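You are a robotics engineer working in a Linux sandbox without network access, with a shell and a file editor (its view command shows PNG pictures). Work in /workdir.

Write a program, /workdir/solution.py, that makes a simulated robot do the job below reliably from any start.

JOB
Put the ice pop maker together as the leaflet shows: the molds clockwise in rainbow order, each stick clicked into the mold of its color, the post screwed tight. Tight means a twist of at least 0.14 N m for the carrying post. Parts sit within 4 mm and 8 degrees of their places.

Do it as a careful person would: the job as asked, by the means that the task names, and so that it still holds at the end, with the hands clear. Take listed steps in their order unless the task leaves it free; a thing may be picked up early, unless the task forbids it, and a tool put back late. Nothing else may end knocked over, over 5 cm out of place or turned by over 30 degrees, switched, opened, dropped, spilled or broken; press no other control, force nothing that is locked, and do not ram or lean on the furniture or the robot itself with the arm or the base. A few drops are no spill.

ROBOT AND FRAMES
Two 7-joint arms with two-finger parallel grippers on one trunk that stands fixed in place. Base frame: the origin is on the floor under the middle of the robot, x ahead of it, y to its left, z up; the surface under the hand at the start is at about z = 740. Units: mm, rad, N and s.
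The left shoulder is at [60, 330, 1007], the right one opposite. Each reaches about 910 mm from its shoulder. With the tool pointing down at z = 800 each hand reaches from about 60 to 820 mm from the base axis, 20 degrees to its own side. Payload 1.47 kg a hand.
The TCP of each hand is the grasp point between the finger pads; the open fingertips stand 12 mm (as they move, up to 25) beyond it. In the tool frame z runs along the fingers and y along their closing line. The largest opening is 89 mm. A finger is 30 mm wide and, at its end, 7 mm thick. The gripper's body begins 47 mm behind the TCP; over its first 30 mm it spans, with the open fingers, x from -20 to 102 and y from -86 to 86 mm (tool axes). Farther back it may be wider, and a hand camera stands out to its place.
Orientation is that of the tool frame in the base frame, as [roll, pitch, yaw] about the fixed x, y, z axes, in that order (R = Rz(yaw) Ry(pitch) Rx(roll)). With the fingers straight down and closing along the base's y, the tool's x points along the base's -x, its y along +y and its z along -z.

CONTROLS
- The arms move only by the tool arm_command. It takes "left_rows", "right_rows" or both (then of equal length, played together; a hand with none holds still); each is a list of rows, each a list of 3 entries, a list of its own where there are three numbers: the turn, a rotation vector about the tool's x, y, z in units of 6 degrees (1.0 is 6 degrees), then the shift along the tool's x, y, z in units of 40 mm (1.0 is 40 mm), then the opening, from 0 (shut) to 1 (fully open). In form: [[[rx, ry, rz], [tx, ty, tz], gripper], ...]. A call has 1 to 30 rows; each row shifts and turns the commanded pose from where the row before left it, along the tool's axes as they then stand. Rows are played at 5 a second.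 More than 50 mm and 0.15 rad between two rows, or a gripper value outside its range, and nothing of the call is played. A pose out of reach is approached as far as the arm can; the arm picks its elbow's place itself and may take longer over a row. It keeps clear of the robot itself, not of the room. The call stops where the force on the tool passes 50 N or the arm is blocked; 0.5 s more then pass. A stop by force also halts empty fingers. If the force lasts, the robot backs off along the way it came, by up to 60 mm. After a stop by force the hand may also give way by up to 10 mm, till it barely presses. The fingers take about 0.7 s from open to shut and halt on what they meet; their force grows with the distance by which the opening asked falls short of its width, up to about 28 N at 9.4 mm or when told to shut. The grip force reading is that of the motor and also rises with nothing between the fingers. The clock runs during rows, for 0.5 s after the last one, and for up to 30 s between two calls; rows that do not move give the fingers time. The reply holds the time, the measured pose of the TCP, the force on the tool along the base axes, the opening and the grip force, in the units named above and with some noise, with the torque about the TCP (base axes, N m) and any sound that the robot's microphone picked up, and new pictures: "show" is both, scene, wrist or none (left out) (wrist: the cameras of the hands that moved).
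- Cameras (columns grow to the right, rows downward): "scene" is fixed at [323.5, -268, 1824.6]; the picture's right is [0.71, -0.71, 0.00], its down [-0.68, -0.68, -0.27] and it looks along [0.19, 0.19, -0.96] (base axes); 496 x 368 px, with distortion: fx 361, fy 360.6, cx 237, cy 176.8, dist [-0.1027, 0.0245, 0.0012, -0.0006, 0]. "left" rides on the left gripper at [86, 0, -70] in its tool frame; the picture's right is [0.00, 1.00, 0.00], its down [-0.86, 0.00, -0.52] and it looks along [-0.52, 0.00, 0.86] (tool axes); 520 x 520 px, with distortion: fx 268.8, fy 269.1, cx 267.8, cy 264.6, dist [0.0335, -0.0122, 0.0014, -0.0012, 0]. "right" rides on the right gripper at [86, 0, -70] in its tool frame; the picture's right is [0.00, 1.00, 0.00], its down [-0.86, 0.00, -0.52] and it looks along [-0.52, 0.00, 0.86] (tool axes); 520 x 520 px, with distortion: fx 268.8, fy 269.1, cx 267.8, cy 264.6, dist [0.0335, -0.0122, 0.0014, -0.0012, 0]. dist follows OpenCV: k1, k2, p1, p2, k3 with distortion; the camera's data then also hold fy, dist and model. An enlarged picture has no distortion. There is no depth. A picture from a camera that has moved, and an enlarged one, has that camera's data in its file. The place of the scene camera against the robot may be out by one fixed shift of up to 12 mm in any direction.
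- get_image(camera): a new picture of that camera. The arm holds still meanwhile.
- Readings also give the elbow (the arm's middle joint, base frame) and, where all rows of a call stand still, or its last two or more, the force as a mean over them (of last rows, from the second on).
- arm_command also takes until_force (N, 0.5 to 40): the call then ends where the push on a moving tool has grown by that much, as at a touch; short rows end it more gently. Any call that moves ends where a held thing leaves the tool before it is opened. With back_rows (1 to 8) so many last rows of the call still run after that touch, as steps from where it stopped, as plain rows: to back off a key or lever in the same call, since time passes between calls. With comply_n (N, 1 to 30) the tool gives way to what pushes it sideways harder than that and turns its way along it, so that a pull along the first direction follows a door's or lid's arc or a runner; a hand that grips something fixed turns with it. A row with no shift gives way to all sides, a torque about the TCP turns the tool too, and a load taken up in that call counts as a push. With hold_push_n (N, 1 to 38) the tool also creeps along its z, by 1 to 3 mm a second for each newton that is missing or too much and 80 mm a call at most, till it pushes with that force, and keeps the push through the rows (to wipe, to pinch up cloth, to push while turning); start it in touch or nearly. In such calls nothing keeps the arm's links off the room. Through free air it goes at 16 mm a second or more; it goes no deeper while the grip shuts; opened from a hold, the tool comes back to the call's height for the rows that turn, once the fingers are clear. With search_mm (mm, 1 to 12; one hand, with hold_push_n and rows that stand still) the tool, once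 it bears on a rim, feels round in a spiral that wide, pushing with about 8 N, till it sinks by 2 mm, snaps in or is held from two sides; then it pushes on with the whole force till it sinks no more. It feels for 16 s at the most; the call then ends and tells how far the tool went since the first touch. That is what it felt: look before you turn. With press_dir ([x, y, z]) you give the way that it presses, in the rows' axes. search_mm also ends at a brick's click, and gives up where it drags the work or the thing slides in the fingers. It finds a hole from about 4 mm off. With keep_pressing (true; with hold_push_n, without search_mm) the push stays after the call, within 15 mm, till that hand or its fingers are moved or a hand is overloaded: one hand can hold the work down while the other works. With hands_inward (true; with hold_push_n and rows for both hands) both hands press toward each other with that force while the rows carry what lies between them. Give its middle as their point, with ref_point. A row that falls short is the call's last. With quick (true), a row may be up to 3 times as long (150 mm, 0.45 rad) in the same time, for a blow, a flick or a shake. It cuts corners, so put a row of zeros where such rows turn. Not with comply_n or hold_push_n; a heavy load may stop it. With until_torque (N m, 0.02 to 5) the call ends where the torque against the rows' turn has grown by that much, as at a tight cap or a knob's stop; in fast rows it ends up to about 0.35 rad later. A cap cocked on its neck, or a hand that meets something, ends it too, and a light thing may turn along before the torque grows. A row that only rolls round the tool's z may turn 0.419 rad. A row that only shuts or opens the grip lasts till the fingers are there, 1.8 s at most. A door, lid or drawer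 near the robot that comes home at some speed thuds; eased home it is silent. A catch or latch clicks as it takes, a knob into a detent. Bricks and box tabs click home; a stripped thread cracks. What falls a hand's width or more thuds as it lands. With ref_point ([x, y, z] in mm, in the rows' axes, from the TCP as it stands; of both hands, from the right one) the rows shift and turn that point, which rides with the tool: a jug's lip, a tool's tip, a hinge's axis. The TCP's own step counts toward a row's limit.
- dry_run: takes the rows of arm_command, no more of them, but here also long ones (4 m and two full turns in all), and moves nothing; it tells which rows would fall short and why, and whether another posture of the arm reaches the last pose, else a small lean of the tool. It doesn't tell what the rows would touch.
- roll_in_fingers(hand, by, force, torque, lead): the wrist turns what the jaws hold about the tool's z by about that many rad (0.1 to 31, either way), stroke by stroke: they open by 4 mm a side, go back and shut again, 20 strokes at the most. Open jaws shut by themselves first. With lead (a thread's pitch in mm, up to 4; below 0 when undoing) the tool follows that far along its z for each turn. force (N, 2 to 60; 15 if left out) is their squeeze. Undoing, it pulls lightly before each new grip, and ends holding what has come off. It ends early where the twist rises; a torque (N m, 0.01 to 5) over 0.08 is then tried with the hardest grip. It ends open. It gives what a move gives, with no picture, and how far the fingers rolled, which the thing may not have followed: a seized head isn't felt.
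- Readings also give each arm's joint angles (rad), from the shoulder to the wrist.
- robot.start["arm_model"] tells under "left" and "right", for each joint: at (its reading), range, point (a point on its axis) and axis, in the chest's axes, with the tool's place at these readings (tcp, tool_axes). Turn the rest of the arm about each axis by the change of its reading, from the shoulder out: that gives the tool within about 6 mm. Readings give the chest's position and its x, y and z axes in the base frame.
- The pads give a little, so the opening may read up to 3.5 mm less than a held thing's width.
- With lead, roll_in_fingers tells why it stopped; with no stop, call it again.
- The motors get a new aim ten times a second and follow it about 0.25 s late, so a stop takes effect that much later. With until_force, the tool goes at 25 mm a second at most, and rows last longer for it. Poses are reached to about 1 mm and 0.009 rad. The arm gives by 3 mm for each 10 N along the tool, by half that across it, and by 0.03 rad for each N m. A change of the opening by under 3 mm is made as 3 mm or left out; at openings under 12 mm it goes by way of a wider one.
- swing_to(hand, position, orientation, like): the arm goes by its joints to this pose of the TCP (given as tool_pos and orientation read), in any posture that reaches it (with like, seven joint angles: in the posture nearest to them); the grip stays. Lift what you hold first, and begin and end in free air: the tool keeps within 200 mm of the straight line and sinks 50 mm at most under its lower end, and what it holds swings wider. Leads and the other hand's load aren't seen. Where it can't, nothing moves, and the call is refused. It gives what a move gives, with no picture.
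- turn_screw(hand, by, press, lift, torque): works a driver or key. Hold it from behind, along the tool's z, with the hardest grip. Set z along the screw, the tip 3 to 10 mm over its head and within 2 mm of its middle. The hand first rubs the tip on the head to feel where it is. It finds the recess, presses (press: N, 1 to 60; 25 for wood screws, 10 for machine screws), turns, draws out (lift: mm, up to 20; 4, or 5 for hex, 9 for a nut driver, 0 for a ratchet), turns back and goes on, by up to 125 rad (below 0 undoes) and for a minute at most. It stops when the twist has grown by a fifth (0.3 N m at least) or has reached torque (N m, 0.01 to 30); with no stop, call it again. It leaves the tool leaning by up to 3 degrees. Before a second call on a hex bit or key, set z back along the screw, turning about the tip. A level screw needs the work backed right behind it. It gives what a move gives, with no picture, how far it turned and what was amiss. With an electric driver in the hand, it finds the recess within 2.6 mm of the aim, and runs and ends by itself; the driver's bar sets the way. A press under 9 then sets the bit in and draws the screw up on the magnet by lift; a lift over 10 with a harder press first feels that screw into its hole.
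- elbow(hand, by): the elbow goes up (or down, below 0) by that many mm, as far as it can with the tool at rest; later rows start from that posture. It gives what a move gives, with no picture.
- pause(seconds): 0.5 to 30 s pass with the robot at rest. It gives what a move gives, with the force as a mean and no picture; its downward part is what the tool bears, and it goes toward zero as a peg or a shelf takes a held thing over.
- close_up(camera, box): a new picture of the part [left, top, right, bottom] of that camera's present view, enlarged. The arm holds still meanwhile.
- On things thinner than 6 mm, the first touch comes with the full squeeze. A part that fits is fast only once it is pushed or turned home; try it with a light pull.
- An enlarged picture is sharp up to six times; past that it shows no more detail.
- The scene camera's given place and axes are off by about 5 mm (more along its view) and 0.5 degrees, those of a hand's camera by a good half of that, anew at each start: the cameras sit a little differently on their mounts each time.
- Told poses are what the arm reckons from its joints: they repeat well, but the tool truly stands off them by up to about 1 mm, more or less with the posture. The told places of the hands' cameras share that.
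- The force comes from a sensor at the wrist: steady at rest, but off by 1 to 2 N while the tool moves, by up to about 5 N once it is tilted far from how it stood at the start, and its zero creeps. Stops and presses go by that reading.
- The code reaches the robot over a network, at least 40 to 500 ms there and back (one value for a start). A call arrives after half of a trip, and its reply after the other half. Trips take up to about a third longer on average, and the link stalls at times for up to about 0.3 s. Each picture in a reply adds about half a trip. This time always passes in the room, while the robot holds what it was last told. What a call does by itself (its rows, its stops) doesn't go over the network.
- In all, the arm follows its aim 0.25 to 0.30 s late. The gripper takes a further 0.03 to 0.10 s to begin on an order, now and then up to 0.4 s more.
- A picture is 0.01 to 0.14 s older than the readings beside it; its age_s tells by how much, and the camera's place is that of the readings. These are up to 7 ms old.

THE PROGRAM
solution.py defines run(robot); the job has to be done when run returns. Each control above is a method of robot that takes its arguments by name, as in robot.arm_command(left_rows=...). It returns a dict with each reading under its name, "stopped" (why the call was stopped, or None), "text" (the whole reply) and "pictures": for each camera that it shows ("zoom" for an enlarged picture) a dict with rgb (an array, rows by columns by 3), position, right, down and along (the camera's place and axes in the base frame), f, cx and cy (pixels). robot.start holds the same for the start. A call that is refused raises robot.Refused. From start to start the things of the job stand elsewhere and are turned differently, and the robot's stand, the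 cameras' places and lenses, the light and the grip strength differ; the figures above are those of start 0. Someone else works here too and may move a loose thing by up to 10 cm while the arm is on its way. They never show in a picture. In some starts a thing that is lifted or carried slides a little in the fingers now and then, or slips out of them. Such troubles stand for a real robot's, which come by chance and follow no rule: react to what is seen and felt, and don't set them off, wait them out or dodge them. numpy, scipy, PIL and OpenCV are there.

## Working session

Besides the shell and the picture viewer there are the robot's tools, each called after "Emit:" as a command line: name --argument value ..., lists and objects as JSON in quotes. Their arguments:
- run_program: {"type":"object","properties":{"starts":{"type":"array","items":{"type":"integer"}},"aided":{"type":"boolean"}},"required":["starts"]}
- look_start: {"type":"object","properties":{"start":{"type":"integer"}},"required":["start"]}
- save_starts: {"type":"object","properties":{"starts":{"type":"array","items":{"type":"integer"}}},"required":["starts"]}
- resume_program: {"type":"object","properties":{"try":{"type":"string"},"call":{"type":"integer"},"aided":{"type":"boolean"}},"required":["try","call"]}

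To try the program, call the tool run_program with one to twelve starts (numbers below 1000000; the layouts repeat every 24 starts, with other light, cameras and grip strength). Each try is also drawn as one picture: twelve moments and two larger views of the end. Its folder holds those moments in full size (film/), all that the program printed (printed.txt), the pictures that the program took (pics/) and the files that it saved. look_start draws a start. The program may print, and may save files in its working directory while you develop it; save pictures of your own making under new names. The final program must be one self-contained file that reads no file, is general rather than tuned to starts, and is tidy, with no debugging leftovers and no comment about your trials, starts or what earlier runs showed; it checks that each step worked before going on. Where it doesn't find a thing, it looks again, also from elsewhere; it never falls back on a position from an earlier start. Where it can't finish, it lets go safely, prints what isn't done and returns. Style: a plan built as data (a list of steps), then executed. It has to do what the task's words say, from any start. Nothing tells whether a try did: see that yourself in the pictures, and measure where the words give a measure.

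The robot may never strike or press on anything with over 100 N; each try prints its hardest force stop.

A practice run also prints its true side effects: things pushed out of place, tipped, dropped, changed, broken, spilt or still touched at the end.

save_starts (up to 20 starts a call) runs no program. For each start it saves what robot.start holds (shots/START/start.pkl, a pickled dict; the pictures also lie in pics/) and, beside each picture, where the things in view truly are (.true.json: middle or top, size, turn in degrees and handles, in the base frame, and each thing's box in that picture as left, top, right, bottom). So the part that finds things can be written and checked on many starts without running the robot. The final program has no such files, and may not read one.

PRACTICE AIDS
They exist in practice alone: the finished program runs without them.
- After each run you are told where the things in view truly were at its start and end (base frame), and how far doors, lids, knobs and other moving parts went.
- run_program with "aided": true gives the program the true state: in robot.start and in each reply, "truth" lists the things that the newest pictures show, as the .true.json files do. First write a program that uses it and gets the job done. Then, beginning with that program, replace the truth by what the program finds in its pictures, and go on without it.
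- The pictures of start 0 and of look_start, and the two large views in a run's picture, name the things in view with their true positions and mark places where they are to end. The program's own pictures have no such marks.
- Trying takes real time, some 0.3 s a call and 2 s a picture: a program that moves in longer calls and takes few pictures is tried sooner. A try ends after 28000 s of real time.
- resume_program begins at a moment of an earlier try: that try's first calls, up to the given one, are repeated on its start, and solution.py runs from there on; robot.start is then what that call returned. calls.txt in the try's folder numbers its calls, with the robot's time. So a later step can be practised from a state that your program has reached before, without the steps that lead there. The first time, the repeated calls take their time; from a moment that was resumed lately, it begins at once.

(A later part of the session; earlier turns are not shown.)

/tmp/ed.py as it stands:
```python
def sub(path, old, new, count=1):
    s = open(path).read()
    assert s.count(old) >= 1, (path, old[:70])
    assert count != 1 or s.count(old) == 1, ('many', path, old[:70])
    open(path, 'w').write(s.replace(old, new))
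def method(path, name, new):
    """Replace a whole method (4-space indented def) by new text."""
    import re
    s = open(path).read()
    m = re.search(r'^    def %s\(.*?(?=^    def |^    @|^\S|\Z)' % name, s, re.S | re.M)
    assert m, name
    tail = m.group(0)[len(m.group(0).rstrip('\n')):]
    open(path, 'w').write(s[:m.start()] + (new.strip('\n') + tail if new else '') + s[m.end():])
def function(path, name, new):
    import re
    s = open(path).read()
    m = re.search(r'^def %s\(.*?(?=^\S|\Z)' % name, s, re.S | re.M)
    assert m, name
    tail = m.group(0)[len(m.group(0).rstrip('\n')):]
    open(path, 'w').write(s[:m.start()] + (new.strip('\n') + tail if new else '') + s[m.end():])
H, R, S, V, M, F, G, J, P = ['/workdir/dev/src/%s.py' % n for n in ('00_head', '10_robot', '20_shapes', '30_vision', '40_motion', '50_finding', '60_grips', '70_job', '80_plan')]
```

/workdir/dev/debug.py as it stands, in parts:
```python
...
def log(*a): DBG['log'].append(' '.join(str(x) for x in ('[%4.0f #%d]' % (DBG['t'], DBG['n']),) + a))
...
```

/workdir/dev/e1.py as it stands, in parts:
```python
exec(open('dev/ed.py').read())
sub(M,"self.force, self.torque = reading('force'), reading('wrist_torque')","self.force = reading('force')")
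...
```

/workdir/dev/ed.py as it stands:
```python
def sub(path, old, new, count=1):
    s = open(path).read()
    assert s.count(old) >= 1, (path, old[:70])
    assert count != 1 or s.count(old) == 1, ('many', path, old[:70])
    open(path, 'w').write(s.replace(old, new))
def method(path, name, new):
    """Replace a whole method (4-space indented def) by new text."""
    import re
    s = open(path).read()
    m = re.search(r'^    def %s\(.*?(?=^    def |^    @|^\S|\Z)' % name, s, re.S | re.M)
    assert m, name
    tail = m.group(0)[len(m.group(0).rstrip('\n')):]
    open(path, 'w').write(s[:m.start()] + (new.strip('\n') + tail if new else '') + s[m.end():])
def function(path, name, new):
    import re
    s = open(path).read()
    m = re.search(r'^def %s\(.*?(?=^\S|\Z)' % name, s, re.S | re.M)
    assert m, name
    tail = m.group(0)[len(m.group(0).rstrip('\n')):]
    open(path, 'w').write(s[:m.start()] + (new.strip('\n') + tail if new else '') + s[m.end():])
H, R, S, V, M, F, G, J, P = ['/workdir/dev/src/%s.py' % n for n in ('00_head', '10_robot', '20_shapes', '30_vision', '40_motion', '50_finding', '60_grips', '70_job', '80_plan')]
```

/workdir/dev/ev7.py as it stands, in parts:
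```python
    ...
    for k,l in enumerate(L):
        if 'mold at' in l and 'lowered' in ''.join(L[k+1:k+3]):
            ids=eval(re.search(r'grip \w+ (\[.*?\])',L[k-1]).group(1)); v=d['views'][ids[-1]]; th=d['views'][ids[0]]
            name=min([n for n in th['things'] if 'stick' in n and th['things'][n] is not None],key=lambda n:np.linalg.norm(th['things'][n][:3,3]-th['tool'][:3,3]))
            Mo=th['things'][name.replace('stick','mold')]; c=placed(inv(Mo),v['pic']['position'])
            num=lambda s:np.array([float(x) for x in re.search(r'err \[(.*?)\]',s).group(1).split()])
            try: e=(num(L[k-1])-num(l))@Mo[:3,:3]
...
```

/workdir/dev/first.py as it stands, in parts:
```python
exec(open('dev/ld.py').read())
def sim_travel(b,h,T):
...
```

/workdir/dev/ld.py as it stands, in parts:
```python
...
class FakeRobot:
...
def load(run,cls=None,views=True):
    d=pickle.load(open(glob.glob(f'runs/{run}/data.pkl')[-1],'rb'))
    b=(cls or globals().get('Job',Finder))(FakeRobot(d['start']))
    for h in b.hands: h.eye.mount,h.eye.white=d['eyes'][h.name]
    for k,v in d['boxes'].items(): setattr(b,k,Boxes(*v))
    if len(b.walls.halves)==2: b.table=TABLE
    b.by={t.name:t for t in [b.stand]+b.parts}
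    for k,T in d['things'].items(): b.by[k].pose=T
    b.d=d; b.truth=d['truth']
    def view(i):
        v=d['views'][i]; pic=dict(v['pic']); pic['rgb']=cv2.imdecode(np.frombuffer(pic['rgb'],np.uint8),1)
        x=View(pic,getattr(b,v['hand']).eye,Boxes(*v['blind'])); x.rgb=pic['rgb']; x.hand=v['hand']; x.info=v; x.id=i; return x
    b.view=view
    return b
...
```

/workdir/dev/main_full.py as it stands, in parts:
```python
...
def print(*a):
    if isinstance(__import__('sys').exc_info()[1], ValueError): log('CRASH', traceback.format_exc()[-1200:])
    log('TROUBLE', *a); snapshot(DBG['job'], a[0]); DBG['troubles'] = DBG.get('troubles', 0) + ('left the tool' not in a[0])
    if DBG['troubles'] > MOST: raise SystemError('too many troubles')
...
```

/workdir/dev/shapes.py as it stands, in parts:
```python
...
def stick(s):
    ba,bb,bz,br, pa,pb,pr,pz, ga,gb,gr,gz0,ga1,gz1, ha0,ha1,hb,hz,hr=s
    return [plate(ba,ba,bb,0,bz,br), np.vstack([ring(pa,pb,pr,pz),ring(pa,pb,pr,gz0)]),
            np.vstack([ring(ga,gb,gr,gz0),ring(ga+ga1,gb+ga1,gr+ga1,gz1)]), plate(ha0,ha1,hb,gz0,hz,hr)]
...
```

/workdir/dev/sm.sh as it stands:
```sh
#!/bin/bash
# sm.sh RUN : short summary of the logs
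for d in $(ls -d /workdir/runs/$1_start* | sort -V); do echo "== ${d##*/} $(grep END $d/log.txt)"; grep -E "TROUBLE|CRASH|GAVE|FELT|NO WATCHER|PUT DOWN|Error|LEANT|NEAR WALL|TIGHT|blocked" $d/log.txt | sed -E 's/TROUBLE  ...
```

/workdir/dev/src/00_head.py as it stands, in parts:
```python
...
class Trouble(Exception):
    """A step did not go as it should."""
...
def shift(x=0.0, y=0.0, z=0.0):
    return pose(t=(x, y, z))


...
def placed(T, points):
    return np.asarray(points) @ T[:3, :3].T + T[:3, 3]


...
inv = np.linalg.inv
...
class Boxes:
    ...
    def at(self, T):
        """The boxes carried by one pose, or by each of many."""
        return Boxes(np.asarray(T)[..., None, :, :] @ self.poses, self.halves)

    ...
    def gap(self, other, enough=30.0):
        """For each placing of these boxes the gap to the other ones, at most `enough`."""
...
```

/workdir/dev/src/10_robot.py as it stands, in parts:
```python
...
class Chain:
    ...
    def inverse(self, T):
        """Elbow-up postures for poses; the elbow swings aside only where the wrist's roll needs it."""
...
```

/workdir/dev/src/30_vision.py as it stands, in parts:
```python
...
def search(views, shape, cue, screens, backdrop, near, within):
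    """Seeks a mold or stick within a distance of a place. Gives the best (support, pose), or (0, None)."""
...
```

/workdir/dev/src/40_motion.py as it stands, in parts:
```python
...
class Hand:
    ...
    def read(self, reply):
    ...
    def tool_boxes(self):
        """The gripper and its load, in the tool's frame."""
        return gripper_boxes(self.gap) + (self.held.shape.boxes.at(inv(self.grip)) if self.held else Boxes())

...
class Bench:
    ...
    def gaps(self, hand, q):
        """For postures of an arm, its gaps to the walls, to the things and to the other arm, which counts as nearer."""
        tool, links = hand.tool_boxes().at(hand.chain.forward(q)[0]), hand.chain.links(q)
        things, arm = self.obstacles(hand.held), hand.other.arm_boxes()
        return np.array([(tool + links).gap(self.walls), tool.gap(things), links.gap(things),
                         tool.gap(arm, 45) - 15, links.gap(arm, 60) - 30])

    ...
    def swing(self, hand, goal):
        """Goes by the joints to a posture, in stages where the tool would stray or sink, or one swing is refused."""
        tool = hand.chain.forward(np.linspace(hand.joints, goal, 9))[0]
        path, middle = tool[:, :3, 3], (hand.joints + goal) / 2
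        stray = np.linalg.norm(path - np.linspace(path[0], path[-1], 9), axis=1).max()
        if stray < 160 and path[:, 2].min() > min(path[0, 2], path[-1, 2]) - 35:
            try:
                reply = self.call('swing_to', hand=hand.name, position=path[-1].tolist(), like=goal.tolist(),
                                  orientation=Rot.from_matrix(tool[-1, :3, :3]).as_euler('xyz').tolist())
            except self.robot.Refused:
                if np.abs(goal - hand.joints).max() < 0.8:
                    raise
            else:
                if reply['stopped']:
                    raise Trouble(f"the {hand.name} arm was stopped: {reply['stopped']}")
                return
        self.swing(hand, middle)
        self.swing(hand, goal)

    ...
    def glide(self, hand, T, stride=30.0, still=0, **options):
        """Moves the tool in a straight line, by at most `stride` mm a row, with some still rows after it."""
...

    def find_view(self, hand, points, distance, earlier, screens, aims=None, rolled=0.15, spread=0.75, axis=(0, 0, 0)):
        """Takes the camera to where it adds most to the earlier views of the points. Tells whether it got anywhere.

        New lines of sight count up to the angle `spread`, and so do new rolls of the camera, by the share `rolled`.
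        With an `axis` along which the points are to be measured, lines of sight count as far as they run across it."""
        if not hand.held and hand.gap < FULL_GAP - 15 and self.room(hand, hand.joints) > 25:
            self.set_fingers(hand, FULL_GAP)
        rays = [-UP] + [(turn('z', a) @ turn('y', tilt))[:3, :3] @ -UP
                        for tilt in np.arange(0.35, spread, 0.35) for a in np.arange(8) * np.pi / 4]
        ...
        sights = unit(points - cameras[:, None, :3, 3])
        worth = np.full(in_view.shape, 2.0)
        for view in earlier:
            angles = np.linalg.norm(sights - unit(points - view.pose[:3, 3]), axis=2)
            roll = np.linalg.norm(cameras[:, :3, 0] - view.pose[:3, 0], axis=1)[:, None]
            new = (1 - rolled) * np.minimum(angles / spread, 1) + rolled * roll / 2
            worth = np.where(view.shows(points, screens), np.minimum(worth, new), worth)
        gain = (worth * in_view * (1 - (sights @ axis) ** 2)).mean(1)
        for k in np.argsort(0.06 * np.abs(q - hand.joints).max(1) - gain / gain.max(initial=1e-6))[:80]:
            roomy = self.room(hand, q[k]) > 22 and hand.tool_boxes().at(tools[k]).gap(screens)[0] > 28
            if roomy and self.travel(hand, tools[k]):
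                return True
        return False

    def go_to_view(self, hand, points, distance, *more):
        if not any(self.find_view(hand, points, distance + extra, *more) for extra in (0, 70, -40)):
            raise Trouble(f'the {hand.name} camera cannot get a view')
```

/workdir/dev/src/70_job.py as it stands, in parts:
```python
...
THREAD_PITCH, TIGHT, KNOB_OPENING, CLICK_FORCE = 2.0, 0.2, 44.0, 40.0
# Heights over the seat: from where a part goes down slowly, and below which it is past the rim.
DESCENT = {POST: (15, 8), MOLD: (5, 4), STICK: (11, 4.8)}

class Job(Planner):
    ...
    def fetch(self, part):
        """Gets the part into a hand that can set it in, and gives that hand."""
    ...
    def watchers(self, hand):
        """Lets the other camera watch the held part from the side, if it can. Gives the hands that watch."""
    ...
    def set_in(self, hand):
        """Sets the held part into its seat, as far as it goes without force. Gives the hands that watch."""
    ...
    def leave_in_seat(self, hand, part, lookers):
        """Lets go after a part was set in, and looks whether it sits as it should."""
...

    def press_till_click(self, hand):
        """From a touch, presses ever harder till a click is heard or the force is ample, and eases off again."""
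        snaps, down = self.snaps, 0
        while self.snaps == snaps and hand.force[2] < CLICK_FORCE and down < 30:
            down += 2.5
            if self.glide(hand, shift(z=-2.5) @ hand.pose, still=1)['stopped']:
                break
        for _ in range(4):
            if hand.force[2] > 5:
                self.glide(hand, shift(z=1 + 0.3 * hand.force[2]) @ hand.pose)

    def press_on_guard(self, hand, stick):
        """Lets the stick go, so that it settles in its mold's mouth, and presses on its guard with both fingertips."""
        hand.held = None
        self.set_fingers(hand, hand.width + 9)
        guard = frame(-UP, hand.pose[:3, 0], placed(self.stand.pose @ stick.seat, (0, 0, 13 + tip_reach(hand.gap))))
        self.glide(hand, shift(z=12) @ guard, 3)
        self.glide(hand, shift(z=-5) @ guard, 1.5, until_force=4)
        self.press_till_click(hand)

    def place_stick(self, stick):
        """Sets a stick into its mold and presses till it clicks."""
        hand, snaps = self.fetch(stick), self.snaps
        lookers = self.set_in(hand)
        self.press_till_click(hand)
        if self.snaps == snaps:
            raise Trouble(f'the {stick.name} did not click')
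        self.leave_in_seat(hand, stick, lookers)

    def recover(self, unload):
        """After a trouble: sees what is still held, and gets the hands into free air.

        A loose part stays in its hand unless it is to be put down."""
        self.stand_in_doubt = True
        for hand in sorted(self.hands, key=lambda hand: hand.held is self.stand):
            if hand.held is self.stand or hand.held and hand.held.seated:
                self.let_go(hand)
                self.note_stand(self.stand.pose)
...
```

Emit:
run_program --starts '[38,32,34,29]' --aided true

```text
start 38: the program ran to its end; ended at 1151 s after 687 calls; force stops 0; side effects: none; picture: runs/030_start38/film.png
truly, at the start (base frame, mm): ice pop stand middle [685.0, -29.0, 757.0], turned -180.0 degrees; red mold middle [687.0, 230.0, 789.0], turned 135.0 degrees; orange mold middle [594.0, 227.0, 789.0], turned 89.0 degrees; yellow mold middle [825.0, 173.0, 752.0], turned -114.0 degrees; green mold middle [831.0, 255.0, 752.0], turned -91.0 degrees; blue mold middle [679.0, 308.0, 789.0], turned -127.0 degrees; red stick middle [551.0, -331.0, 757.0], turned 165.0 degrees; orange stick middle [661.0, -460.0, 757.0], turned 69.0 degrees; yellow stick middle [546.0, -408.0, 757.0], turned 43.0 degrees; green stick middle [710.0, -268.0, 801.0], turned -88.0 degrees; blue stick middle [768.0, -445.0, 760.0], turned -48.0 degrees; carrying post middle [565.0, 289.0, 759.0], turned -120.0 degrees; stick board middle [688.0, -303.0, 774.0], turned -90.0 degrees
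truly, at the end (base frame, mm): ice pop stand middle [551.0, -13.0, 757.0], turned 179.0 degrees; red mold middle [606.0, -33.0, 788.0], turned -109.0 degrees; orange mold middle [550.0, -72.0, 788.0], turned -1.0 degrees; yellow mold middle [495.0, -31.0, 788.0], turned 107.0 degrees; green mold middle [516.0, 35.0, 788.0], turned 34.0 degrees; blue mold middle [586.0, 33.0, 788.0], turned -37.0 degrees; red stick middle [606.0, -33.0, 823.0], turned 71.0 degrees; orange stick middle [550.0, -72.0, 823.0], turned -2.0 degrees; yellow stick middle [495.0, -31.0, 823.0], turned -73.0 degrees; green stick middle [516.0, 35.0, 823.0], turned 34.0 degrees; blue stick middle [586.0, 33.0, 823.0], turned 144.0 degrees; carrying post middle [551.0, -13.0, 834.0], turned -173.0 degrees

start 32: the program ran to its end; ended at 1569 s after 808 calls; force stops 0; side effects: none; picture: runs/030_start32/film.png
truly, at the start (base frame, mm): ice pop stand middle [635.0, -8.0, 757.0], turned -92.0 degrees; red mold middle [668.0, 154.0, 789.0], turned -154.0 degrees; orange mold middle [530.0, 135.0, 752.0], turned -90.0 degrees; yellow mold middle [740.0, 169.0, 789.0], turned -25.0 degrees; green mold middle [540.0, 246.0, 752.0], turned -104.0 degrees; blue mold middle [824.0, 407.0, 761.0], turned -57.0 degrees; red stick middle [596.0, -389.0, 764.0], turned 17.0 degrees; orange stick middle [804.0, -224.0, 761.0], turned -25.0 degrees; yellow stick middle [599.0, -269.0, 765.0], turned -19.0 degrees; green stick middle [689.0, -194.0, 765.0], turned -7.0 degrees; blue stick middle [782.0, -333.0, 765.0], turned 157.0 degrees; carrying post middle [774.0, 264.0, 759.0], turned 34.0 degrees; stick board middle [690.0, -257.0, 774.0], turned -85.0 degrees
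truly, at the end (base frame, mm): ice pop stand middle [472.0, -113.0, 757.0], turned -93.0 degrees; red mold middle [531.0, -115.0, 788.0], turned 87.0 degrees; orange mold middle [486.0, -171.0, 788.0], turned 15.0 degrees; yellow mold middle [422.0, -146.0, 788.0], turned 123.0 degrees; green mold middle [426.0, -75.0, 788.0], turned -129.0 degrees; blue mold middle [492.0, -58.0, 788.0], turned -21.0 degrees; red stick middle [531.0, -115.0, 823.0], turned 88.0 degrees; orange stick middle [486.0, -171.0, 823.0], turned 14.0 degrees; yellow stick middle [422.0, -146.0, 823.0], turned -57.0 degrees; green stick middle [426.0, -75.0, 823.0], turned -130.0 degrees; blue stick middle [492.0, -58.0, 823.0], turned 159.0 degrees; carrying post middle [472.0, -113.0, 834.0], turned -151.0 degrees

start 34: the program ran to its end; ended at 1121 s after 658 calls; force stops 0; side effects: none; picture: runs/030_start34/film.png
truly, at the start (base frame, mm): ice pop stand middle [645.0, 10.0, 757.0], turned -5.0 degrees; red mold middle [658.0, 187.0, 789.0], turned 85.0 degrees; orange mold middle [478.0, 171.0, 752.0], turned 102.0 degrees; yellow mold middle [564.0, 306.0, 789.0], turned -124.0 degrees; green mold middle [714.0, 188.0, 789.0], turned 66.0 degrees; blue mold middle [714.0, 266.0, 789.0], turned 53.0 degrees; red stick middle [539.0, -353.0, 765.0], turned 163.0 degrees; orange stick middle [529.0, -141.0, 757.0], turned -123.0 degrees; yellow stick middle [505.0, -246.0, 757.0], turned 125.0 degrees; green stick middle [765.0, -322.0, 765.0], turned -6.0 degrees; blue stick middle [628.0, -365.0, 765.0], turned 168.0 degrees; carrying post middle [582.0, 241.0, 758.0], turned 167.0 degrees; mold board middle [639.0, 266.0, 750.0], turned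 -91.0 degrees; stick board middle [638.0, -253.0, 774.0], turned -90.0 degrees
truly, at the end (base frame, mm): ice pop stand middle [532.0, 24.0, 757.0], turned -5.0 degrees; red mold middle [588.0, 38.0, 788.0], turned -77.0 degrees; orange mold middle [562.0, -27.0, 788.0], turned -149.0 degrees; yellow mold middle [493.0, -21.0, 788.0], turned -41.0 degrees; green mold middle [477.0, 48.0, 788.0], turned 68.0 degrees; blue mold middle [537.0, 82.0, 788.0], turned 175.0 degrees; red stick middle [588.0, 38.0, 823.0], turned 101.0 degrees; orange stick middle [562.0, -27.0, 823.0], turned -148.0 degrees; yellow stick middle [493.0, -21.0, 823.0], turned -42.0 degrees; green stick middle [477.0, 48.0, 823.0], turned -112.0 degrees; blue stick middle [537.0, 82.0, 823.0], turned 176.0 degrees; carrying post middle [532.0, 24.0, 834.0], turned 17.0 degrees

start 29: the program ran to its end; ended at 1269 s after 697 calls; force stops 0; side effects: none; picture: runs/030_start29/film.png
truly, at the start (base frame, mm): ice pop stand middle [652.0, 63.0, 757.0], turned -95.0 degrees; red mold middle [638.0, 307.0, 789.0], turned 119.0 degrees; orange mold middle [686.0, 202.0, 789.0], turned 109.0 degrees; yellow mold middle [716.0, 388.0, 789.0], turned -169.0 degrees; green mold middle [640.0, 496.0, 752.0], turned 3.0 degrees; blue mold middle [818.0, 153.0, 752.0], turned -136.0 degrees; red stick middle [565.0, -208.0, 758.0], turned 57.0 degrees; orange stick middle [689.0, -102.0, 765.0], turned -31.0 degrees; yellow stick middle [638.0, -203.0, 803.0], turned -90.0 degrees; green stick middle [659.0, -345.0, 762.0], turned -73.0 degrees; blue stick middle [779.0, -228.0, 765.0], turned 0.0 degrees; carrying post middle [839.0, 399.0, 754.0], turned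 4.0 degrees; stick board middle [688.0, -203.0, 774.0], turned -90.0 degrees
truly, at the end (base frame, mm): ice pop stand middle [529.0, 50.0, 757.0], turned -97.0 degrees; red mold middle [588.0, 43.0, 788.0], turned 84.0 degrees; orange mold middle [541.0, -8.0, 788.0], turned 12.0 degrees; yellow mold middle [478.0, 22.0, 788.0], turned 119.0 degrees; green mold middle [486.0, 91.0, 788.0], turned 47.0 degrees; blue mold middle [555.0, 104.0, 788.0], turned -25.0 degrees; red stick middle [588.0, 43.0, 823.0], turned 84.0 degrees; orange stick middle [541.0, -8.0, 823.0], turned 12.0 degrees; yellow stick middle [478.0, 22.0, 823.0], turned 120.0 degrees; green stick middle [486.0, 91.0, 823.0], turned -134.0 degrees; blue stick middle [555.0, 104.0, 823.0], turned 153.0 degrees; carrying post middle [529.0, 50.0, 834.0], turned 30.0 degrees
```

```bash
cd /workdir; dev/sm.sh 030; for d in runs/030_start*; do echo == $d; grep -E "EXP|TROUBLE" $d/log.txt | sed -E 's/^\[[^]]*\] EXP //; s/ +/ /g; s/'"'"'//g' | grep -v "^forces" | cut -c1-120; done
```

```text
== 030_start29 [1269 #697] END 11 cpu 152 MB 312
[1012 #519] FELT 3.2 [ 1.2 -2.2  7.5] [ 1.2 -3.1  0.4] [ 0.3 -0.4  3.1] time: 1012.3
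[1052 #556] green stick: the green stick did not click
== 030_start32 [1568 #808] END 11 cpu 162 MB 314
[ 866 #388] FELT -0.5 [-0.2 -0.2  8.2] [0.8 1.  1.6] [-0.4  0.8  1.1] time: 865.9
[1011 #469] FELT -0.9 [-2.3  0.2  7.4] [-2.5 -8.4  4.3] [-3.   1.7  0.1] time: 1011.3
[1266 #618] FELT 1.4 [ 1.3 -1.   7.6] [ 0.2  0.5 -0. ] [-0.  -0.2  2.4] time: 1265.7
[1303 #649] green stick: the green stick did not click
[1542 #789] FELT -0.7 [ 0.  -1.1  8.8] [0.3 0.3 0.9] [0.  0.5 0.9] time: 1541.5
== 030_start34 [1121 #658] END 11 cpu 157 MB 299
[ 950 #534] FELT 3.0 [ 2.5 -2.1  7.6] [ 2.  -0.5 -0. ] [ 0.2 -0.5  0.7] time: 950.3
[ 986 #571] green stick: the green stick did not click
== 030_start38 [1151 #687] END 11 cpu 154 MB 296
[ 691 #357] FELT -0.9 [0.2 0.7 1.7] [-4.1  0.5  4.8] [ 0.7  0.7 -0.1] time: 690.8
[ 825 #452] FELT -1.5 [0.3 1.1 7. ] [ 0.8 -1.9  0.1] [ 0.8  0.3 -0.2] time: 825.3
[ 841 #470] orange stick: the orange stick did not click
== runs/030_start29
red stick off (0, 3) low 4.5 snap 0 rel [-0.5 5. 41. ] tilt 0 0 z 4.5 [ 0.1 -0.2 1.1]
pressed snap 0 rel [-0.5 5. 41. ] tilt 1 1 z 2.3 [ 0.3 -1.3 3.6]
G snap 1 rel [ 0. 0. 35.] tilt 0 0 z -4.7 [ 0.6 -0.2 2.8]
orange stick off (2.8, 0) low 1.5 snap 0 rel [ 1. -0.2 36. ] tilt 0 1 z 1.5 [1.3 0.1 1.1]
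pressed snap 1 rel [ 0. 0. 35.] tilt 1 1 z -1.0 [ 2.6 -0.4 2.6]
yellow stick off (0, -3) low 5.6 snap 0 rel [ 0.2 -3.6 40. ] tilt 1 2 z 5.6 [-0.1 -0.4 0.2]
pressed snap 1 rel [ 0.3 -1.4 35. ] tilt 2 2 z -0.7 [-0.2 -0.2 3.8]
green stick off (-2.8, 0) low 6.4 snap 0 rel [-3.5 0.9 41. ] tilt 0 0 z 6.4 [0.3 0.3 0.2]
pressed snap 0 rel [-3.5 0.9 40. ] tilt 4 2 z 3.6 [ 1.1 -1. 4.6]
felt snap 0 rel [-6.3 1.1 39. ] tilt 3 5 z 3.2 [ 1.2 -2.2 7.5]
F snap 0 rel [-5.5 3.2 39. ] tilt 4 6 z 4.1 [ 0.6 -0.6 2.8]
G snap 0 rel [-4.9 1. 39. ] tilt 7 3 z 1.5 [ 0.8 -0.3 1.8]
[1052 #556] TROUBLE click the green stick into its mold: the green stick did not click
green stick off (0, 0) low 1.9 snap 0 rel [ 0. 0. 36.] tilt 0 0 z 1.9 [0.3 0.1 0.7]
pressed snap 1 rel [ 0. 0. 35.] tilt 1 1 z 0.5 [ 1. -1.1 2.5]
blue stick off (2, 2.5) low 3.8 snap 0 rel [ 2.4 4.4 41. ] tilt 1 1 z 3.8 [-0.3 -0.1 0.5]
pressed snap 0 rel [ 2. 5.3 41. ] tilt 3 1 z -0.3 [ 0.5 -0.3 4.1]
G snap 1 rel [ 0. 0. 35.] tilt 0 0 z -6.4 [0.1 0.3 2.6]
== runs/030_start32
red stick off (-2.8, 0) low 6.2 snap 0 rel [-4. -0.2 41. ] tilt 0 0 z 6.2 [-0.1 0. 0.5]
pressed snap 0 rel [-5. -0.2 39. ] tilt 4 2 z 4.2 [0.7 0. 3.4]
G snap 0 rel [-1. -0. 36.] tilt 1 1 z -2.1 [ 0. -0.7 2.3]
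felt snap 0 rel [ 0. 0. 35.] tilt 2 1 z -0.5 [-0.2 -0.2 8.2]
F snap 1 rel [-1. -0. 35.] tilt 1 1 z -1.7 [ 0.8 -1.1 4.5]
orange stick off (2, 2.5) low 5.9 snap 0 rel [ 2.7 2.4 41. ] tilt 0 0 z 5.9 [ 0.4 -0.3 1.2]
pressed snap 0 rel [ 2. 3.6 40. ] tilt 4 1 z 3.2 [1.3 2.2 2.8]
felt snap 0 rel [-2.9 0.8 35. ] tilt 5 3 z -0.9 [-2.3 0.2 7.4]
F snap 1 rel [-2.5 -1.4 34. ] tilt 4 4 z -1.2 [ 0.6 1.8 -0.2]
yellow stick off (0, 3.5) low 2.1 snap 0 rel [ 0. 0. 36.] tilt 0 0 z 2.1 [ 0.5 -0.3 1.3]
pressed snap 1 rel [ 0. 0. 35.] tilt 0 0 z 0.4 [1.5 0.4 3.7]
green stick off (-3.5, 0) low 5.9 snap 0 rel [-3.4 1.1 41. ] tilt 1 1 z 5.9 [ 0.5 -0.4 1.2]
pressed snap 0 rel [-5. -0.1 38. ] tilt 4 3 z 1.4 [ 0.8 -0.6 2.6]
felt snap 0 rel [-5. -0.1 39. ] tilt 4 2 z 1.4 [ 1.3 -1. 7.6]
F snap 0 rel [-6.2 1.5 38. ] tilt 4 4 z 1.4 [ 0.8 -1. 3.8]
G snap 0 rel [ 0.8 0.6 36. ] tilt 0 0 z -3.2 [0.7 0.1 4. ]
[1303 #649] TROUBLE click the green stick into its mold: the green stick did not click
green stick off (0, 0) low 1.3 snap 0 rel [ 0. 0. 36.] tilt 1 1 z 1.3 [ 0.1 -0.6 1.2]
pressed snap 1 rel [ 0.6 -0.8 35. ] tilt 1 1 z -0.5 [ 1.1 -0.1 3.9]
blue stick off (0, -2.5) low 7.4 snap 0 rel [-0.2 -2.2 41. ] tilt 1 0 z 7.4 [ 0.4 -1.1 1.2]
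pressed snap 0 rel [-0.6 -1.3 36. ] tilt 7 0 z -2.6 [3.3 3.5 4.6]
G snap 0 rel [-0.9 -0.4 36. ] tilt 2 2 z -1.9 [ 1. -0.6 3.1]
felt snap 0 rel [-0.4 0.9 36. ] tilt 1 1 z -0.7 [ 0. -1.1 8.8]
F snap 1 rel [-0.4 0.9 35. ] tilt 1 1 z -2.0 [2.3 0. 4. ]
== runs/030_start34
red stick off (-2.8, 0) low 5.2 snap 0 rel [-2.7 1.6 40. ] tilt 0 0 z 5.2 [ 0.3 -0.4 0.3]
pressed snap 0 rel [-4.9 1.1 39. ] tilt 5 3 z 3.2 [0.9 0.2 3.1]
G snap 1 rel [ 0. 0. 35.] tilt 0 0 z -3.3 [ 0.9 -0.9 2.7]
orange stick off (2, 2.5) low 1.8 snap 0 rel [-0.3 1.4 36. ] tilt 0 1 z 1.8 [0.2 0.5 0.5]
pressed snap 1 rel [ 0.5 0.9 35. ] tilt 2 2 z 0.2 [ 1.7 -0.7 2.9]
yellow stick off (0, 3.5) low 5.9 snap 0 rel [-0.5 3.6 40. ] tilt 0 0 z 5.9 [ 0.8 -0.4 0.2]
pressed snap 0 rel [-1.1 4.3 40. ] tilt 4 1 z 3.1 [ 2.8 -0.3 4.1]
G snap 1 rel [ 0. 0. 35.] tilt 0 0 z -2.4 [ 1.4 -0.4 2.7]
green stick off (-3.5, 0) low 5.1 snap 0 rel [-3.5 0.7 41. ] tilt 1 0 z 5.1 [0.6 0.3 0.4]
pressed snap 0 rel [-4.8 1.3 40. ] tilt 6 3 z 3.0 [ 1.3 -1.1 2.7]
felt snap 0 rel [-5.2 2.2 39. ] tilt 4 4 z 3.0 [ 2.5 -2.1 7.6]
F snap 0 rel [-5.6 3.1 40. ] tilt 5 5 z 3.1 [ 1.8 -0.9 2.9]
G snap 0 rel [-4.5 0.3 40. ] tilt 10 2 z -0.3 [ 1. -0.2 0.5]
[ 986 #571] TROUBLE click the green stick into its mold: the green stick did not click
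green stick off (0, 0) low 0.3 snap 0 rel [-0.4 0.9 36. ] tilt 1 0 z 0.3 [ 0.4 -0.3 0.8]
pressed snap 1 rel [ 0. 0. 35.] tilt 0 0 z -0.9 [ 2.3 -0.9 0.8]
blue stick off (0, -2.5) low 0.8 snap 0 rel [ 0.1 -1. 36. ] tilt 0 0 z 0.8 [0.5 0.5 0.7]
pressed snap 1 rel [ 1.1 -0.9 35. ] tilt 1 1 z -1.1 [ 2. -0.4 3.8]
== runs/030_start38
red stick off (0, 3.5) low 6.4 snap 0 rel [-0.6 5.1 40. ] tilt 1 1 z 6.4 [-0.1 0.6 1. ]
pressed snap 0 rel [-1.2 3.8 41. ] tilt 3 0 z 3.9 [0.6 0.4 4.6]
felt snap 0 rel [ 0.3 -1. 36. ] tilt 2 1 z -0.9 [0.2 0.7 1.7]
F snap 1 rel [ 0.6 1.3 35. ] tilt 2 2 z -2.2 [ 1.7 -0.6 2.6]
orange stick off (-3.5, 0) low 6.4 snap 0 rel [-4. -0. 40.] tilt 0 0 z 6.4 [0. 0.9 0.8]
pressed snap 0 rel [-4. -0. 40.] tilt 4 1 z 4.4 [-0.1 0.2 4.3]
G snap 0 rel [-4. -0. 39.] tilt 10 2 z -3.6 [0. 1.4 2.1]
felt snap 0 rel [-6. -0. 38.] tilt 3 3 z -1.5 [0.3 1.1 7. ]
F snap 0 rel [-4. -0. 40.] tilt 3 1 z -2.2 [0.1 0.6 6. ]
[ 841 #470] TROUBLE click the orange stick into its mold: the orange stick did not click
orange stick off (0, 0) low 2.0 snap 0 rel [ 0. 0. 36.] tilt 1 0 z 2.0 [0. 1.3 0.8]
pressed snap 1 rel [-0. 1. 34.] tilt 0 0 z 0.1 [0.7 0.6 4.9]
yellow stick off (0, -2.5) low -0.0 snap 0 rel [-0.3 -1. 36. ] tilt 1 0 z -0.0 [-0.6 1.3 1.3]
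pressed snap 1 rel [-0.3 -1. 35. ] tilt 1 1 z -1.9 [0.7 0.4 4.2]
green stick off (0, 3) low 6.9 snap 0 rel [ 0.9 3. 40. ] tilt 1 0 z 6.9 [0. 0. 0.6]
pressed snap 0 rel [-0.4 2.8 40. ] tilt 5 1 z 3.5 [1.9 0.3 2.8]
G snap 1 rel [ 0. 0. 35.] tilt 0 0 z -1.8 [ 0.1 -0.3 3.6]
blue stick off (2.8, 0) low 1.2 snap 0 rel [ 1.4 -0.2 36. ] tilt 1 1 z 1.2 [-0.1 0. 0.5]
pressed snap 1 rel [ 0. 0. 35.] tilt 2 1 z -1.0 [0.1 0.9 3.2]
```

```bash
cd /workdir && grep -h "EXP forces" runs/030_start3[48]/log.txt | sed -E 's/^\[[^]]*\] EXP forces //; s/'"'"'//g'; sed -i "s/L\[k+1:k+3\]/L[k+1:k+4]/g" dev/ev7.py; python3 dev/ev7.py 030 | head -5
```

```text
[3@9.4, 6@9.3, 9@8.6, 11@8.3, 14@8.1, 18@8.0, 20@7.9, 23@7.8, 26@7.6, 29@7.4, 32@7.3, 36@6.9, 19@7.1, 12@7.1, 6@7.2, 3@7.5]
[4@6.6, 7@6.3, 10@6.0, 3@2.0, 10@1.6, 13@1.5, 16@1.3, 20@1.1, 22@0.8, 26@0.0, 14@0.4, 7@0.9, 3@1.0]
[4@10.9, 7@10.4, 9@10.5, 11@10.3, 14@9.5, 6@9.6, 3@9.7]
[3@9.1, 7@9.0, 10@8.8, 13@8.5, 16@8.3, 20@8.2, 23@8.0, 27@7.9, 30@8.1, 34@7.9, 34@6.2, 38@5.9, 18@5.8, 9@5.6, 4@6.4]
[-0@2.8, 2@2.2, 6@2.0, 10@1.7, 13@1.5, 16@1.6, 20@1.3, 22@0.8, 26@0.1, 13@0.5, 6@0.8, 3@0.9]
[5@10.9, 7@10.8, 10@10.1, 13@9.9, 17@9.4, 20@9.1, 24@8.5, 28@8.5, 31@8.1, 32@7.7, 36@7.2, 39@7.1, 20@7.4, 10@8.0, 5@8.4, 3@9.0]
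[10@8.4, 12@8.1, 17@7.5, 20@7.5, 24@7.2, 27@7.1, 32@6.9, 35@6.8, 40@6.5, 19@6.9, 10@7.5, 6@8.4, 3@9.1]
[4@6.8, 8@6.3, 10@5.8, 14@5.3, 17@4.7, 17@3.8, 19@3.4, 23@2.8, 25@2.5, 28@2.0, 32@1.8, 35@1.3, 19@2.5, 12@3.7, 7@4.4, 0@5.7]
[4@4.4, 7@4.4, 10@3.8, 13@3.2, 5@3.4, 1@3.5]
[4@5.3, 7@5.2, 10@5.1, 14@4.8, 17@4.8, 20@4.5, 22@3.7, 10@3.7, 4@3.7]
[3@9.1, 6@9.0, 8@9.0, 12@8.9, 14@8.7, 16@8.6, 19@8.6, 22@8.5, 24@8.4, 26@7.2, 27@5.7, 30@5.6, 18@6.0, 12@6.4, 7@6.7, 5@6.9]
[4@1.8, 6@1.7, 10@1.6, 13@1.5, 15@1.3, 18@1.2, 20@0.4, 11@0.6, 6@0.6, 3@0.8]
[3@15.4, 7@15.1, 9@15.0, 11@13.9, 13@14.0, 14@13.7, 19@13.2, 21@13.1, 24@13.0, 28@13.0, 30@13.0, 33@12.7, 19@12.5, 11@13.2, 7@13.5, 4@13.6]
[3@5.9, 6@5.8, 9@5.5, 11@5.1, 12@4.7, 15@4.0, 17@3.7, 20@3.5, 24@3.0, 26@2.8, 29@2.6, 32@2.5, 19@3.5, 12@4.1, 2@5.6]
[10@7.7, 12@6.9, 15@7.1, 19@7.0, 22@7.0, 25@6.9, 28@6.7, 31@6.7, 33@6.7, 36@6.2, 39@6.1, 41@5.8, 24@6.0, 16@6.2, 10@6.8, 6@7.0]
[4@3.3, 6@3.2, 8@3.0, 12@2.8, 15@2.5, 17@1.5, 10@1.6, 5@1.6]
[3@5.6, 8@5.4, 10@5.0, 13@4.9, 17@4.6, 19@3.8, 9@4.0, 4@4.0]
[5@9.5, 7@9.3, 10@9.1, 12@8.4, 16@8.4, 19@8.2, 22@8.1, 25@8.0, 29@7.9, 32@7.8, 35@7.0, 36@5.5, 18@5.2, 10@5.3, 6@5.8, 3@6.3]
[5@1.9, 8@1.6, 10@1.5, 12@-0.5, 6@0.3, 4@1.0]
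[4@6.0, 6@5.6, 9@5.3, 11@4.9, 14@4.8, 17@4.9, 19@4.8, 20@3.7, 12@3.7, 7@3.6, 3@3.8]
azimuth 0 70 n 8 elev 36 score 0.67 mean [ 0.  -0.7 -0.3] sd [0.7 1.1 1. ] max [1.1 2.5 2. ] lowered 4.1 sd 2.2
azimuth 70 110 n 10 elev 25 score 0.69 mean [ 0.2 -0.4  0.1] sd [0.5 0.5 0.8] max [0.9 1.3 1.5] lowered 4.2 sd 2.5
azimuth 110 150 n 6 elev 29 score 0.71 mean [-0.2 -0.2 -0.4] sd [0.4 0.8 0.6] max [0.8 1.1 1.5] lowered 3.3 sd 2.3
[39.7 46.3  0.6 -1.1 -1.8 -0.9  4.5] ('030_start29', 'red')
[121.1  25.5   0.7  -0.6   1.    0.3   5.6] ('030_start29', 'yel')
```

```bash
cd /workdir && python3 - <<'EOF'
exec(open('dev/ed.py').read())
method(J,'press_on_guard','')
method(J,'press_till_click','')
method(J,'place_stick','''
    def place_stick(self, stick):
        """Sets a stick into its mold and presses ever harder till it clicks; a stick that does not is set in anew."""
        hand, snaps = self.fetch(stick), self.snaps
        lookers = self.set_in(hand)
        for _ in range(16):
            if self.snaps > snaps or hand.force[2] > CLICK_FORCE:
                break
            if self.glide(hand, shift(z=-3.5) @ hand.pose, still=1)['stopped']:
                break
        for _ in range(4):
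            if hand.force[2] > 5:
                self.glide(hand, shift(z=1 + 0.4 * hand.force[2]) @ hand.pose)
        if self.snaps == snaps:
            raise Trouble(f'the {stick.name} did not click')
        self.leave_in_seat(hand, stick, lookers)
''')
sub(J,"STICK: (11, 4.8)}","STICK: (11, 3.6)}")
EOF
grep -h "EXP forces" runs/030_start32/log.txt | sed -E 's/^\[[^]]*\] EXP forces //; s/'"'"'//g; s/@[-0-9.]*//g'
cat > dev/t8.py <<'EOF'
exec(open('dev/ld.py').read())
import re
for p in sorted(glob.glob('runs/030_*/log.txt')):
    d=pickle.load(open(p.replace('log.txt','data.pkl'),'rb')); L=open(p).read().split('\n')
    for k,l in enumerate(L):
        if 'mold at' in l and 'lowered' in ''.join(L[k+1:k+4]):
            ids=eval(re.search(r'grip \w+ (\[.*?\])',L[k-1]).group(1)); v=d['views'][ids[-1]]; th=d['views'][ids[0]]
            name=min([n for n in th['things'] if 'stick' in n and th['things'][n] is not None],key=lambda n:np.linalg.norm(th['things'][n][:3,3]-th['tool'][:3,3]))
            Mo=th['things'][name.replace('stick','mold')]; c=placed(inv(Mo),v['pic']['position'])
            num=lambda s:np.array([float(x) for x in re.search(r'err \[(.*?)\]',s).group(1).split()])
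            az=abs(np.degrees(np.arctan2(c[0],c[1])))
            if az<70: print(p[9:16],name[:3],'watcher',v['hand'],'pocket dir %.0f'%np.degrees(np.arctan2(Mo[1,1],Mo[0,1])),'az %.0f el %.0f'%(az,np.degrees(np.arctan2(c[2]-90,np.hypot(*c[:2])))),np.array(v['pic']['position']),'stick',(num(L[k-1]))@Mo[:3,:3],'mold',num(l)@Mo[:3,:3],ids)
EOF
python3 dev/t8.py
```

```text
[3, 7, 9, 11, 14, 17, 20, 23, 26, 29, 32, 33, 19, 12, 7, 3]
[4, 7, 10, 13, 17, 20, 24, 27, 29, 33, 36, 38, 22, 13, 2]
[11, 13, 15, 9, 4]
[4, 10, 13, 16, 20, 26, 29, 31, 34, 38, 42, 18, 7, 3]
[11, 15, 5, -0]
[4, 9, 13, 18, 22, 23, 10, 4]
[4, 10, 10, 13, 17, 21, 26, 29, 31, 34, 39, 43, 18, 9, 3]
[12, 16, 22, 25, 29, 34, 38, 42, 18, 8, 4]
[6, 10, 13, 17, 22, 26, 28, 35, 38, 42, 8, 4]
[4, 9, 13, 17, 20, 23, 8, 4]
[3, 9, 11, 12, 16, 19, 22, 26, 26, 26, 30, 34, 11, 5]
[6, 9, 12, 15, 19, 22, 25, 29, 34, 37, 40, 19, 10, 7, 3]
[12, 15, 19, 6, 4]
start29 red watcher right pocket dir -5 az 40 el 46 [ 706.6  -71.3 1051.8] stick [-0.8 -1.7 -0.9] mold [0.4 0.1 0. ] [98, 99]
start29 ora watcher right pocket dir -77 az 57 el 25 [ 385.9 -167.9  984.5] stick [ 0.4  0.2 -0.5] mold [ 0.3  0.4 -0.1] [114, 115]
start29 blu watcher left pocket dir 66 az 24 el 46 [ 553.7  271.9 1051.9] stick [ 0.2 -0.7 -2. ] mold [-0.7  1.9  0. ] [171, 172]
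start32 red watcher right pocket dir -2 az 43 el 46 [ 628.1 -219.9 1051.5] stick [ 0.9  0.1 -0.2] mold [ 0.6 -0.3  0. ] [102, 103]
start32 blu watcher left pocket dir 69 az 66 el 25 [331.6 100.8 984.5] stick [-0.2 -0.3  1.5] mold [0.2 0.1 0. ] [195, 196]
start38 ora watcher right pocket dir -90 az 0 el 25 [ 549.  -295.9  983.2] stick [ 0.1  0.4 -0.3] mold [-0.   0.6  0. ] [117, 118]
start38 ora watcher right pocket dir -90 az 1 el 25 [ 550.9 -297.9  983.8] stick [-0.5  1.1  0.5] mold [0.3 0.3 0. ] [128, 129]
start38 blu watcher left pocket dir 53 az 36 el 46 [ 586.5  202.4 1053.6] stick [ 0.5 -1.8 -0.9] mold [-0.6 -0.2  0. ] [174, 175]
```

```bash
cd /workdir && cat > dev/t8.py <<'EOF'
exec(open('dev/ld.py').read())
import inspect
src=open('dev/src/40_motion.py').read()
i=src.index('    def find_view'); j=src.index('    def go_to_view')
body=src[i:j]
body=body[:body.index('        for k in np.argsort')]+'''        for k in np.argsort(0.06 * np.abs(q - hand.joints).max(1) - gain / gain.max(initial=1e-6))[:14]:
            c=placed(inv(self.M),cameras[k,:3,3])
            print('az %.0f el %.0f gain %.2f inview %.2f'%(np.degrees(np.arctan2(c[0],c[1])),np.degrees(np.arctan2(c[2]-90,np.hypot(*c[:2]))),gain[k],in_view[k].mean()),self.gaps(hand,q[k]).T[0],'%.0f'%hand.tool_boxes().at(tools[k]).gap(screens)[0],q[k].round(1))
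        return True
'''
exec('class X(Job):\n'+body)
for run,vid,name in (('030_start38',117,'orange'),('030_start29',98,'red'),('030_start29',171,'blue')):
    b=load(run,X); v=b.d['views'][vid]
    for n,T in v['things'].items(): b.by[n].pose=T
    h=getattr(b,v['hand']); tr={t[0]:t for t in b.d['trace']}[v['call']]
    h.joints=tr[3 if h is b.left else 4]; h.pose=v['tool']; h.held=b.by[name+' stick']; h.grip=inv(h.held.pose)@h.pose; h.gap=h.width=20.5
    o=h.other; o.pose=o.rest; o.joints=o.chain.inverse(o.rest)[0][0]
    b.look=lambda hand: b.view(vid-1); b.M=b.by[name+' mold'].pose
    print(run,name); b.watchers(h)
EOF
python3 dev/t8.py
```

```text
030_start38 orange
az 45 el 25 gain 0.37 inview 0.35 [30.  30.  30.  15.8 30. ] 13 [ 0.3 -0.3  0.   2.5  0.8  0.6  2.2]
az 45 el 25 gain 0.37 inview 0.35 [30.  30.  30.  12.9 30. ] 26 [-0.  -0.2  0.   2.4  1.2  1.   2.4]
az 45 el 25 gain 0.37 inview 0.35 [30.  30.  30.  29.9 30. ] 19 [-0.2 -0.   0.   2.5  1.5  1.2  2.7]
az 45 el 46 gain 0.34 inview 0.27 [ 30.   30.   30.  -13.5  30. ] 1 [ 0.5 -0.4  0.   2.7 -0.9  0.3  2.4]
az 45 el 46 gain 0.34 inview 0.27 [ 30.   30.   30.  -27.  -20.3] -14 [ 0.6 -0.3  0.   2.4 -0.3  0.7  2.5]
az 45 el 46 gain 0.34 inview 0.27 [30.  30.  30.   5.1 30. ] 14 [ 0.  -0.3  0.   2.6  1.5  0.9 -2.7]
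az 45 el 46 gain 0.34 inview 0.27 [ 30.   30.   30.  -36.3 -39. ] -21 [ 0.4 -0.1  0.   2.1  0.2  0.9  2.7]
az 90 el 25 gain 0.30 inview 0.19 [30.  30.  30.  15.2 -0.9] 30 [ 0.7 -0.3  0.   2.5 -0.8  0.6 -1.9]
az 135 el 47 gain 0.27 inview 0.19 [ 30.   30.   30.  -53.1 -59.6] -38 [ 0.7 -0.1  0.   2.1 -0.4  0.9 -0.8]
az 135 el 47 gain 0.27 inview 0.19 [ 30.   30.   30.  -12.4 -19. ] 3 [ 0.8 -0.2  0.   2.4 -1.   0.8  0.5]
az 90 el 25 gain 0.30 inview 0.19 [ 30.   30.   30.    9.  -19.8] 24 [ 1.  -0.1  0.   2.3 -1.   1.  -2.2]
az 135 el 25 gain 0.26 inview 0.23 [ 30.   30.   30.    3.  -69.8] 18 [ 1.   0.1  0.   2.1 -0.8  1.1 -0.6]
az 90 el 25 gain 0.30 inview 0.19 [30.  30.  30.  30.  22.9] 30 [ 1.2  0.1  0.   2.3 -1.2  1.3 -2.6]
az 135 el 47 gain 0.27 inview 0.19 [ 30.   30.   30.  -66.8 -87.2] -52 [ 0.7  0.2  0.   1.6 -0.3  1.3 -1.7]
030_start29 red
az 39 el 47 gain 0.36 inview 0.23 [ 30.   30.   30.  -34.4  20.3] -19 [0.3 0.4 0.  1.5 0.6 1.2 0.1]
az 39 el 47 gain 0.36 inview 0.23 [30.  30.  30.  -2.2 30. ] 13 [ 0.2  0.6  0.   1.4  0.9  1.3 -0.9]
az 130 el 47 gain 0.39 inview 0.23 [ 30.   30.   30.  -11.8  13.2] 3 [ 0.7 -0.1  0.   2.3 -1.   0.5  2.6]
az 130 el 47 gain 0.39 inview 0.23 [30.  30.  30.  -0.9 30. ] 14 [ 0.3  0.1  0.   2.1  1.1  0.8 -2.9]
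az 130 el 47 gain 0.39 inview 0.23 [ 30.   30.   30.  -30.3 -37.9] -18 [ 0.7  0.1  0.   2.  -0.3  0.7  2.7]
az 39 el 47 gain 0.36 inview 0.23 [ 30.   30.   30.  -38.5 -35.3] -23 [0.4 0.8 0.  0.7 0.3 1.6 1.1]
az 130 el 47 gain 0.39 inview 0.23 [ 30.   30.   30.  -38.1 -42.1] -23 [ 0.9  0.2 -0.4  1.8  0.2  0.9  2.9]
az 130 el 26 gain 0.37 inview 0.27 [30.  30.  30.  24.1 30. ] 30 [ 0.5 -0.1  0.   2.3  0.8  0.4  2.5]
az 130 el 26 gain 0.37 inview 0.27 [30.  30.  30.  15.8 30. ] 30 [0.3 0.  0.  2.3 1.3 0.7 2.5]
az 39 el 25 gain 0.34 inview 0.31 [30.  30.  30.  12.2 30. ] 27 [ 0.1  0.7  0.   1.2  0.9  1.5 -0.2]
az 39 el 25 gain 0.34 inview 0.31 [30. 30. 30. 30. 30.] 30 [ 0.   1.   0.   1.   1.1  1.7 -1. ]
az 85 el 26 gain 0.31 inview 0.15 [30.  30.  30.   8.5 30. ] 23 [0.4 0.  0.  2.2 1.1 0.6 0.4]
az -140 el 46 gain 0.30 inview 0.19 [ 30.   30.   30.  -47.  -81.7] -32 [ 0.8  0.3  0.   1.7 -0.4  1.  -0.7]
az -140 el 46 gain 0.30 inview 0.19 [ 30.   30.   30.  -11.1 -51.8] 4 [ 1.   0.2  0.   1.9 -0.9  0.9  0.5]
030_start29 blue
az 111 el 46 gain 0.38 inview 0.20 [ 30.   30.   30.  -41.8 -55. ] -27 [ 0.5  0.8  0.   0.6 -0.1  1.9 -0.2]
az 21 el 46 gain 0.31 inview 0.24 [ 30.   30.   30.  -29.5  13. ] -14 [ 0.1  0.2  0.   1.8  0.6  1.2 -0.2]
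az 156 el 46 gain 0.31 inview 0.24 [  30.    30.    30.   -55.3 -111. ] -40 [ 0.8  0.3  0.   1.7 -0.5  1.3  0. ]
az 21 el 46 gain 0.31 inview 0.24 [ 30.   30.   30.  -29.1 -26.2] -14 [0.2 0.4 0.  1.4 0.3 1.5 0.8]
az 156 el 46 gain 0.31 inview 0.24 [  30.    30.    30.    -3.6 -123.5] 11 [ 0.9  0.4  0.   1.6 -0.7  1.5  1. ]
az 21 el 46 gain 0.31 inview 0.24 [ 30.   30.   30.  -19.2  30. ] -4 [-0.1  0.4  0.   1.6  0.8  1.5 -1.1]
az 156 el 46 gain 0.31 inview 0.24 [ 30.   30.   30.  -90.3 -98.7] -75 [ 0.6  0.5  0.   1.3 -0.2  1.6 -0.9]
az 21 el 46 gain 0.31 inview 0.24 [30.  30.  30.   4.4 30. ] 15 [-0.1  0.9  0.   1.   0.8  1.9 -1.7]
az 156 el 46 gain 0.31 inview 0.24 [ 30.   30.   30.   30.  -86.5] 30 [ 1.   0.9  0.   1.  -0.8  1.9  1.6]
az -24 el 46 gain 0.27 inview 0.20 [ 30.   30.   30.  -27.5   7.1] -12 [ 0.2 -0.2  0.   2.3  0.5  0.7  0.8]
az -24 el 46 gain 0.27 inview 0.20 [30. 30. 30. -5. 30.] 7 [ 0.1 -0.3  0.   2.5  1.1  0.7 -0.6]
az -24 el 46 gain 0.27 inview 0.20 [30. 30. 30. 30. 30.] 30 [-0.2 -0.   0.   2.4  1.3  1.1 -1.7]
az -69 el 25 gain 0.28 inview 0.16 [30.  30.  30.  16.9 30. ] 30 [ 0.1 -0.3  0.   2.5  0.8  0.7  2.2]
az -24 el 46 gain 0.27 inview 0.20 [ 30.   30.   30.  -42.3 -38.9] -27 [0.2 0.1 0.  1.8 0.3 1.2 1.7]
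```

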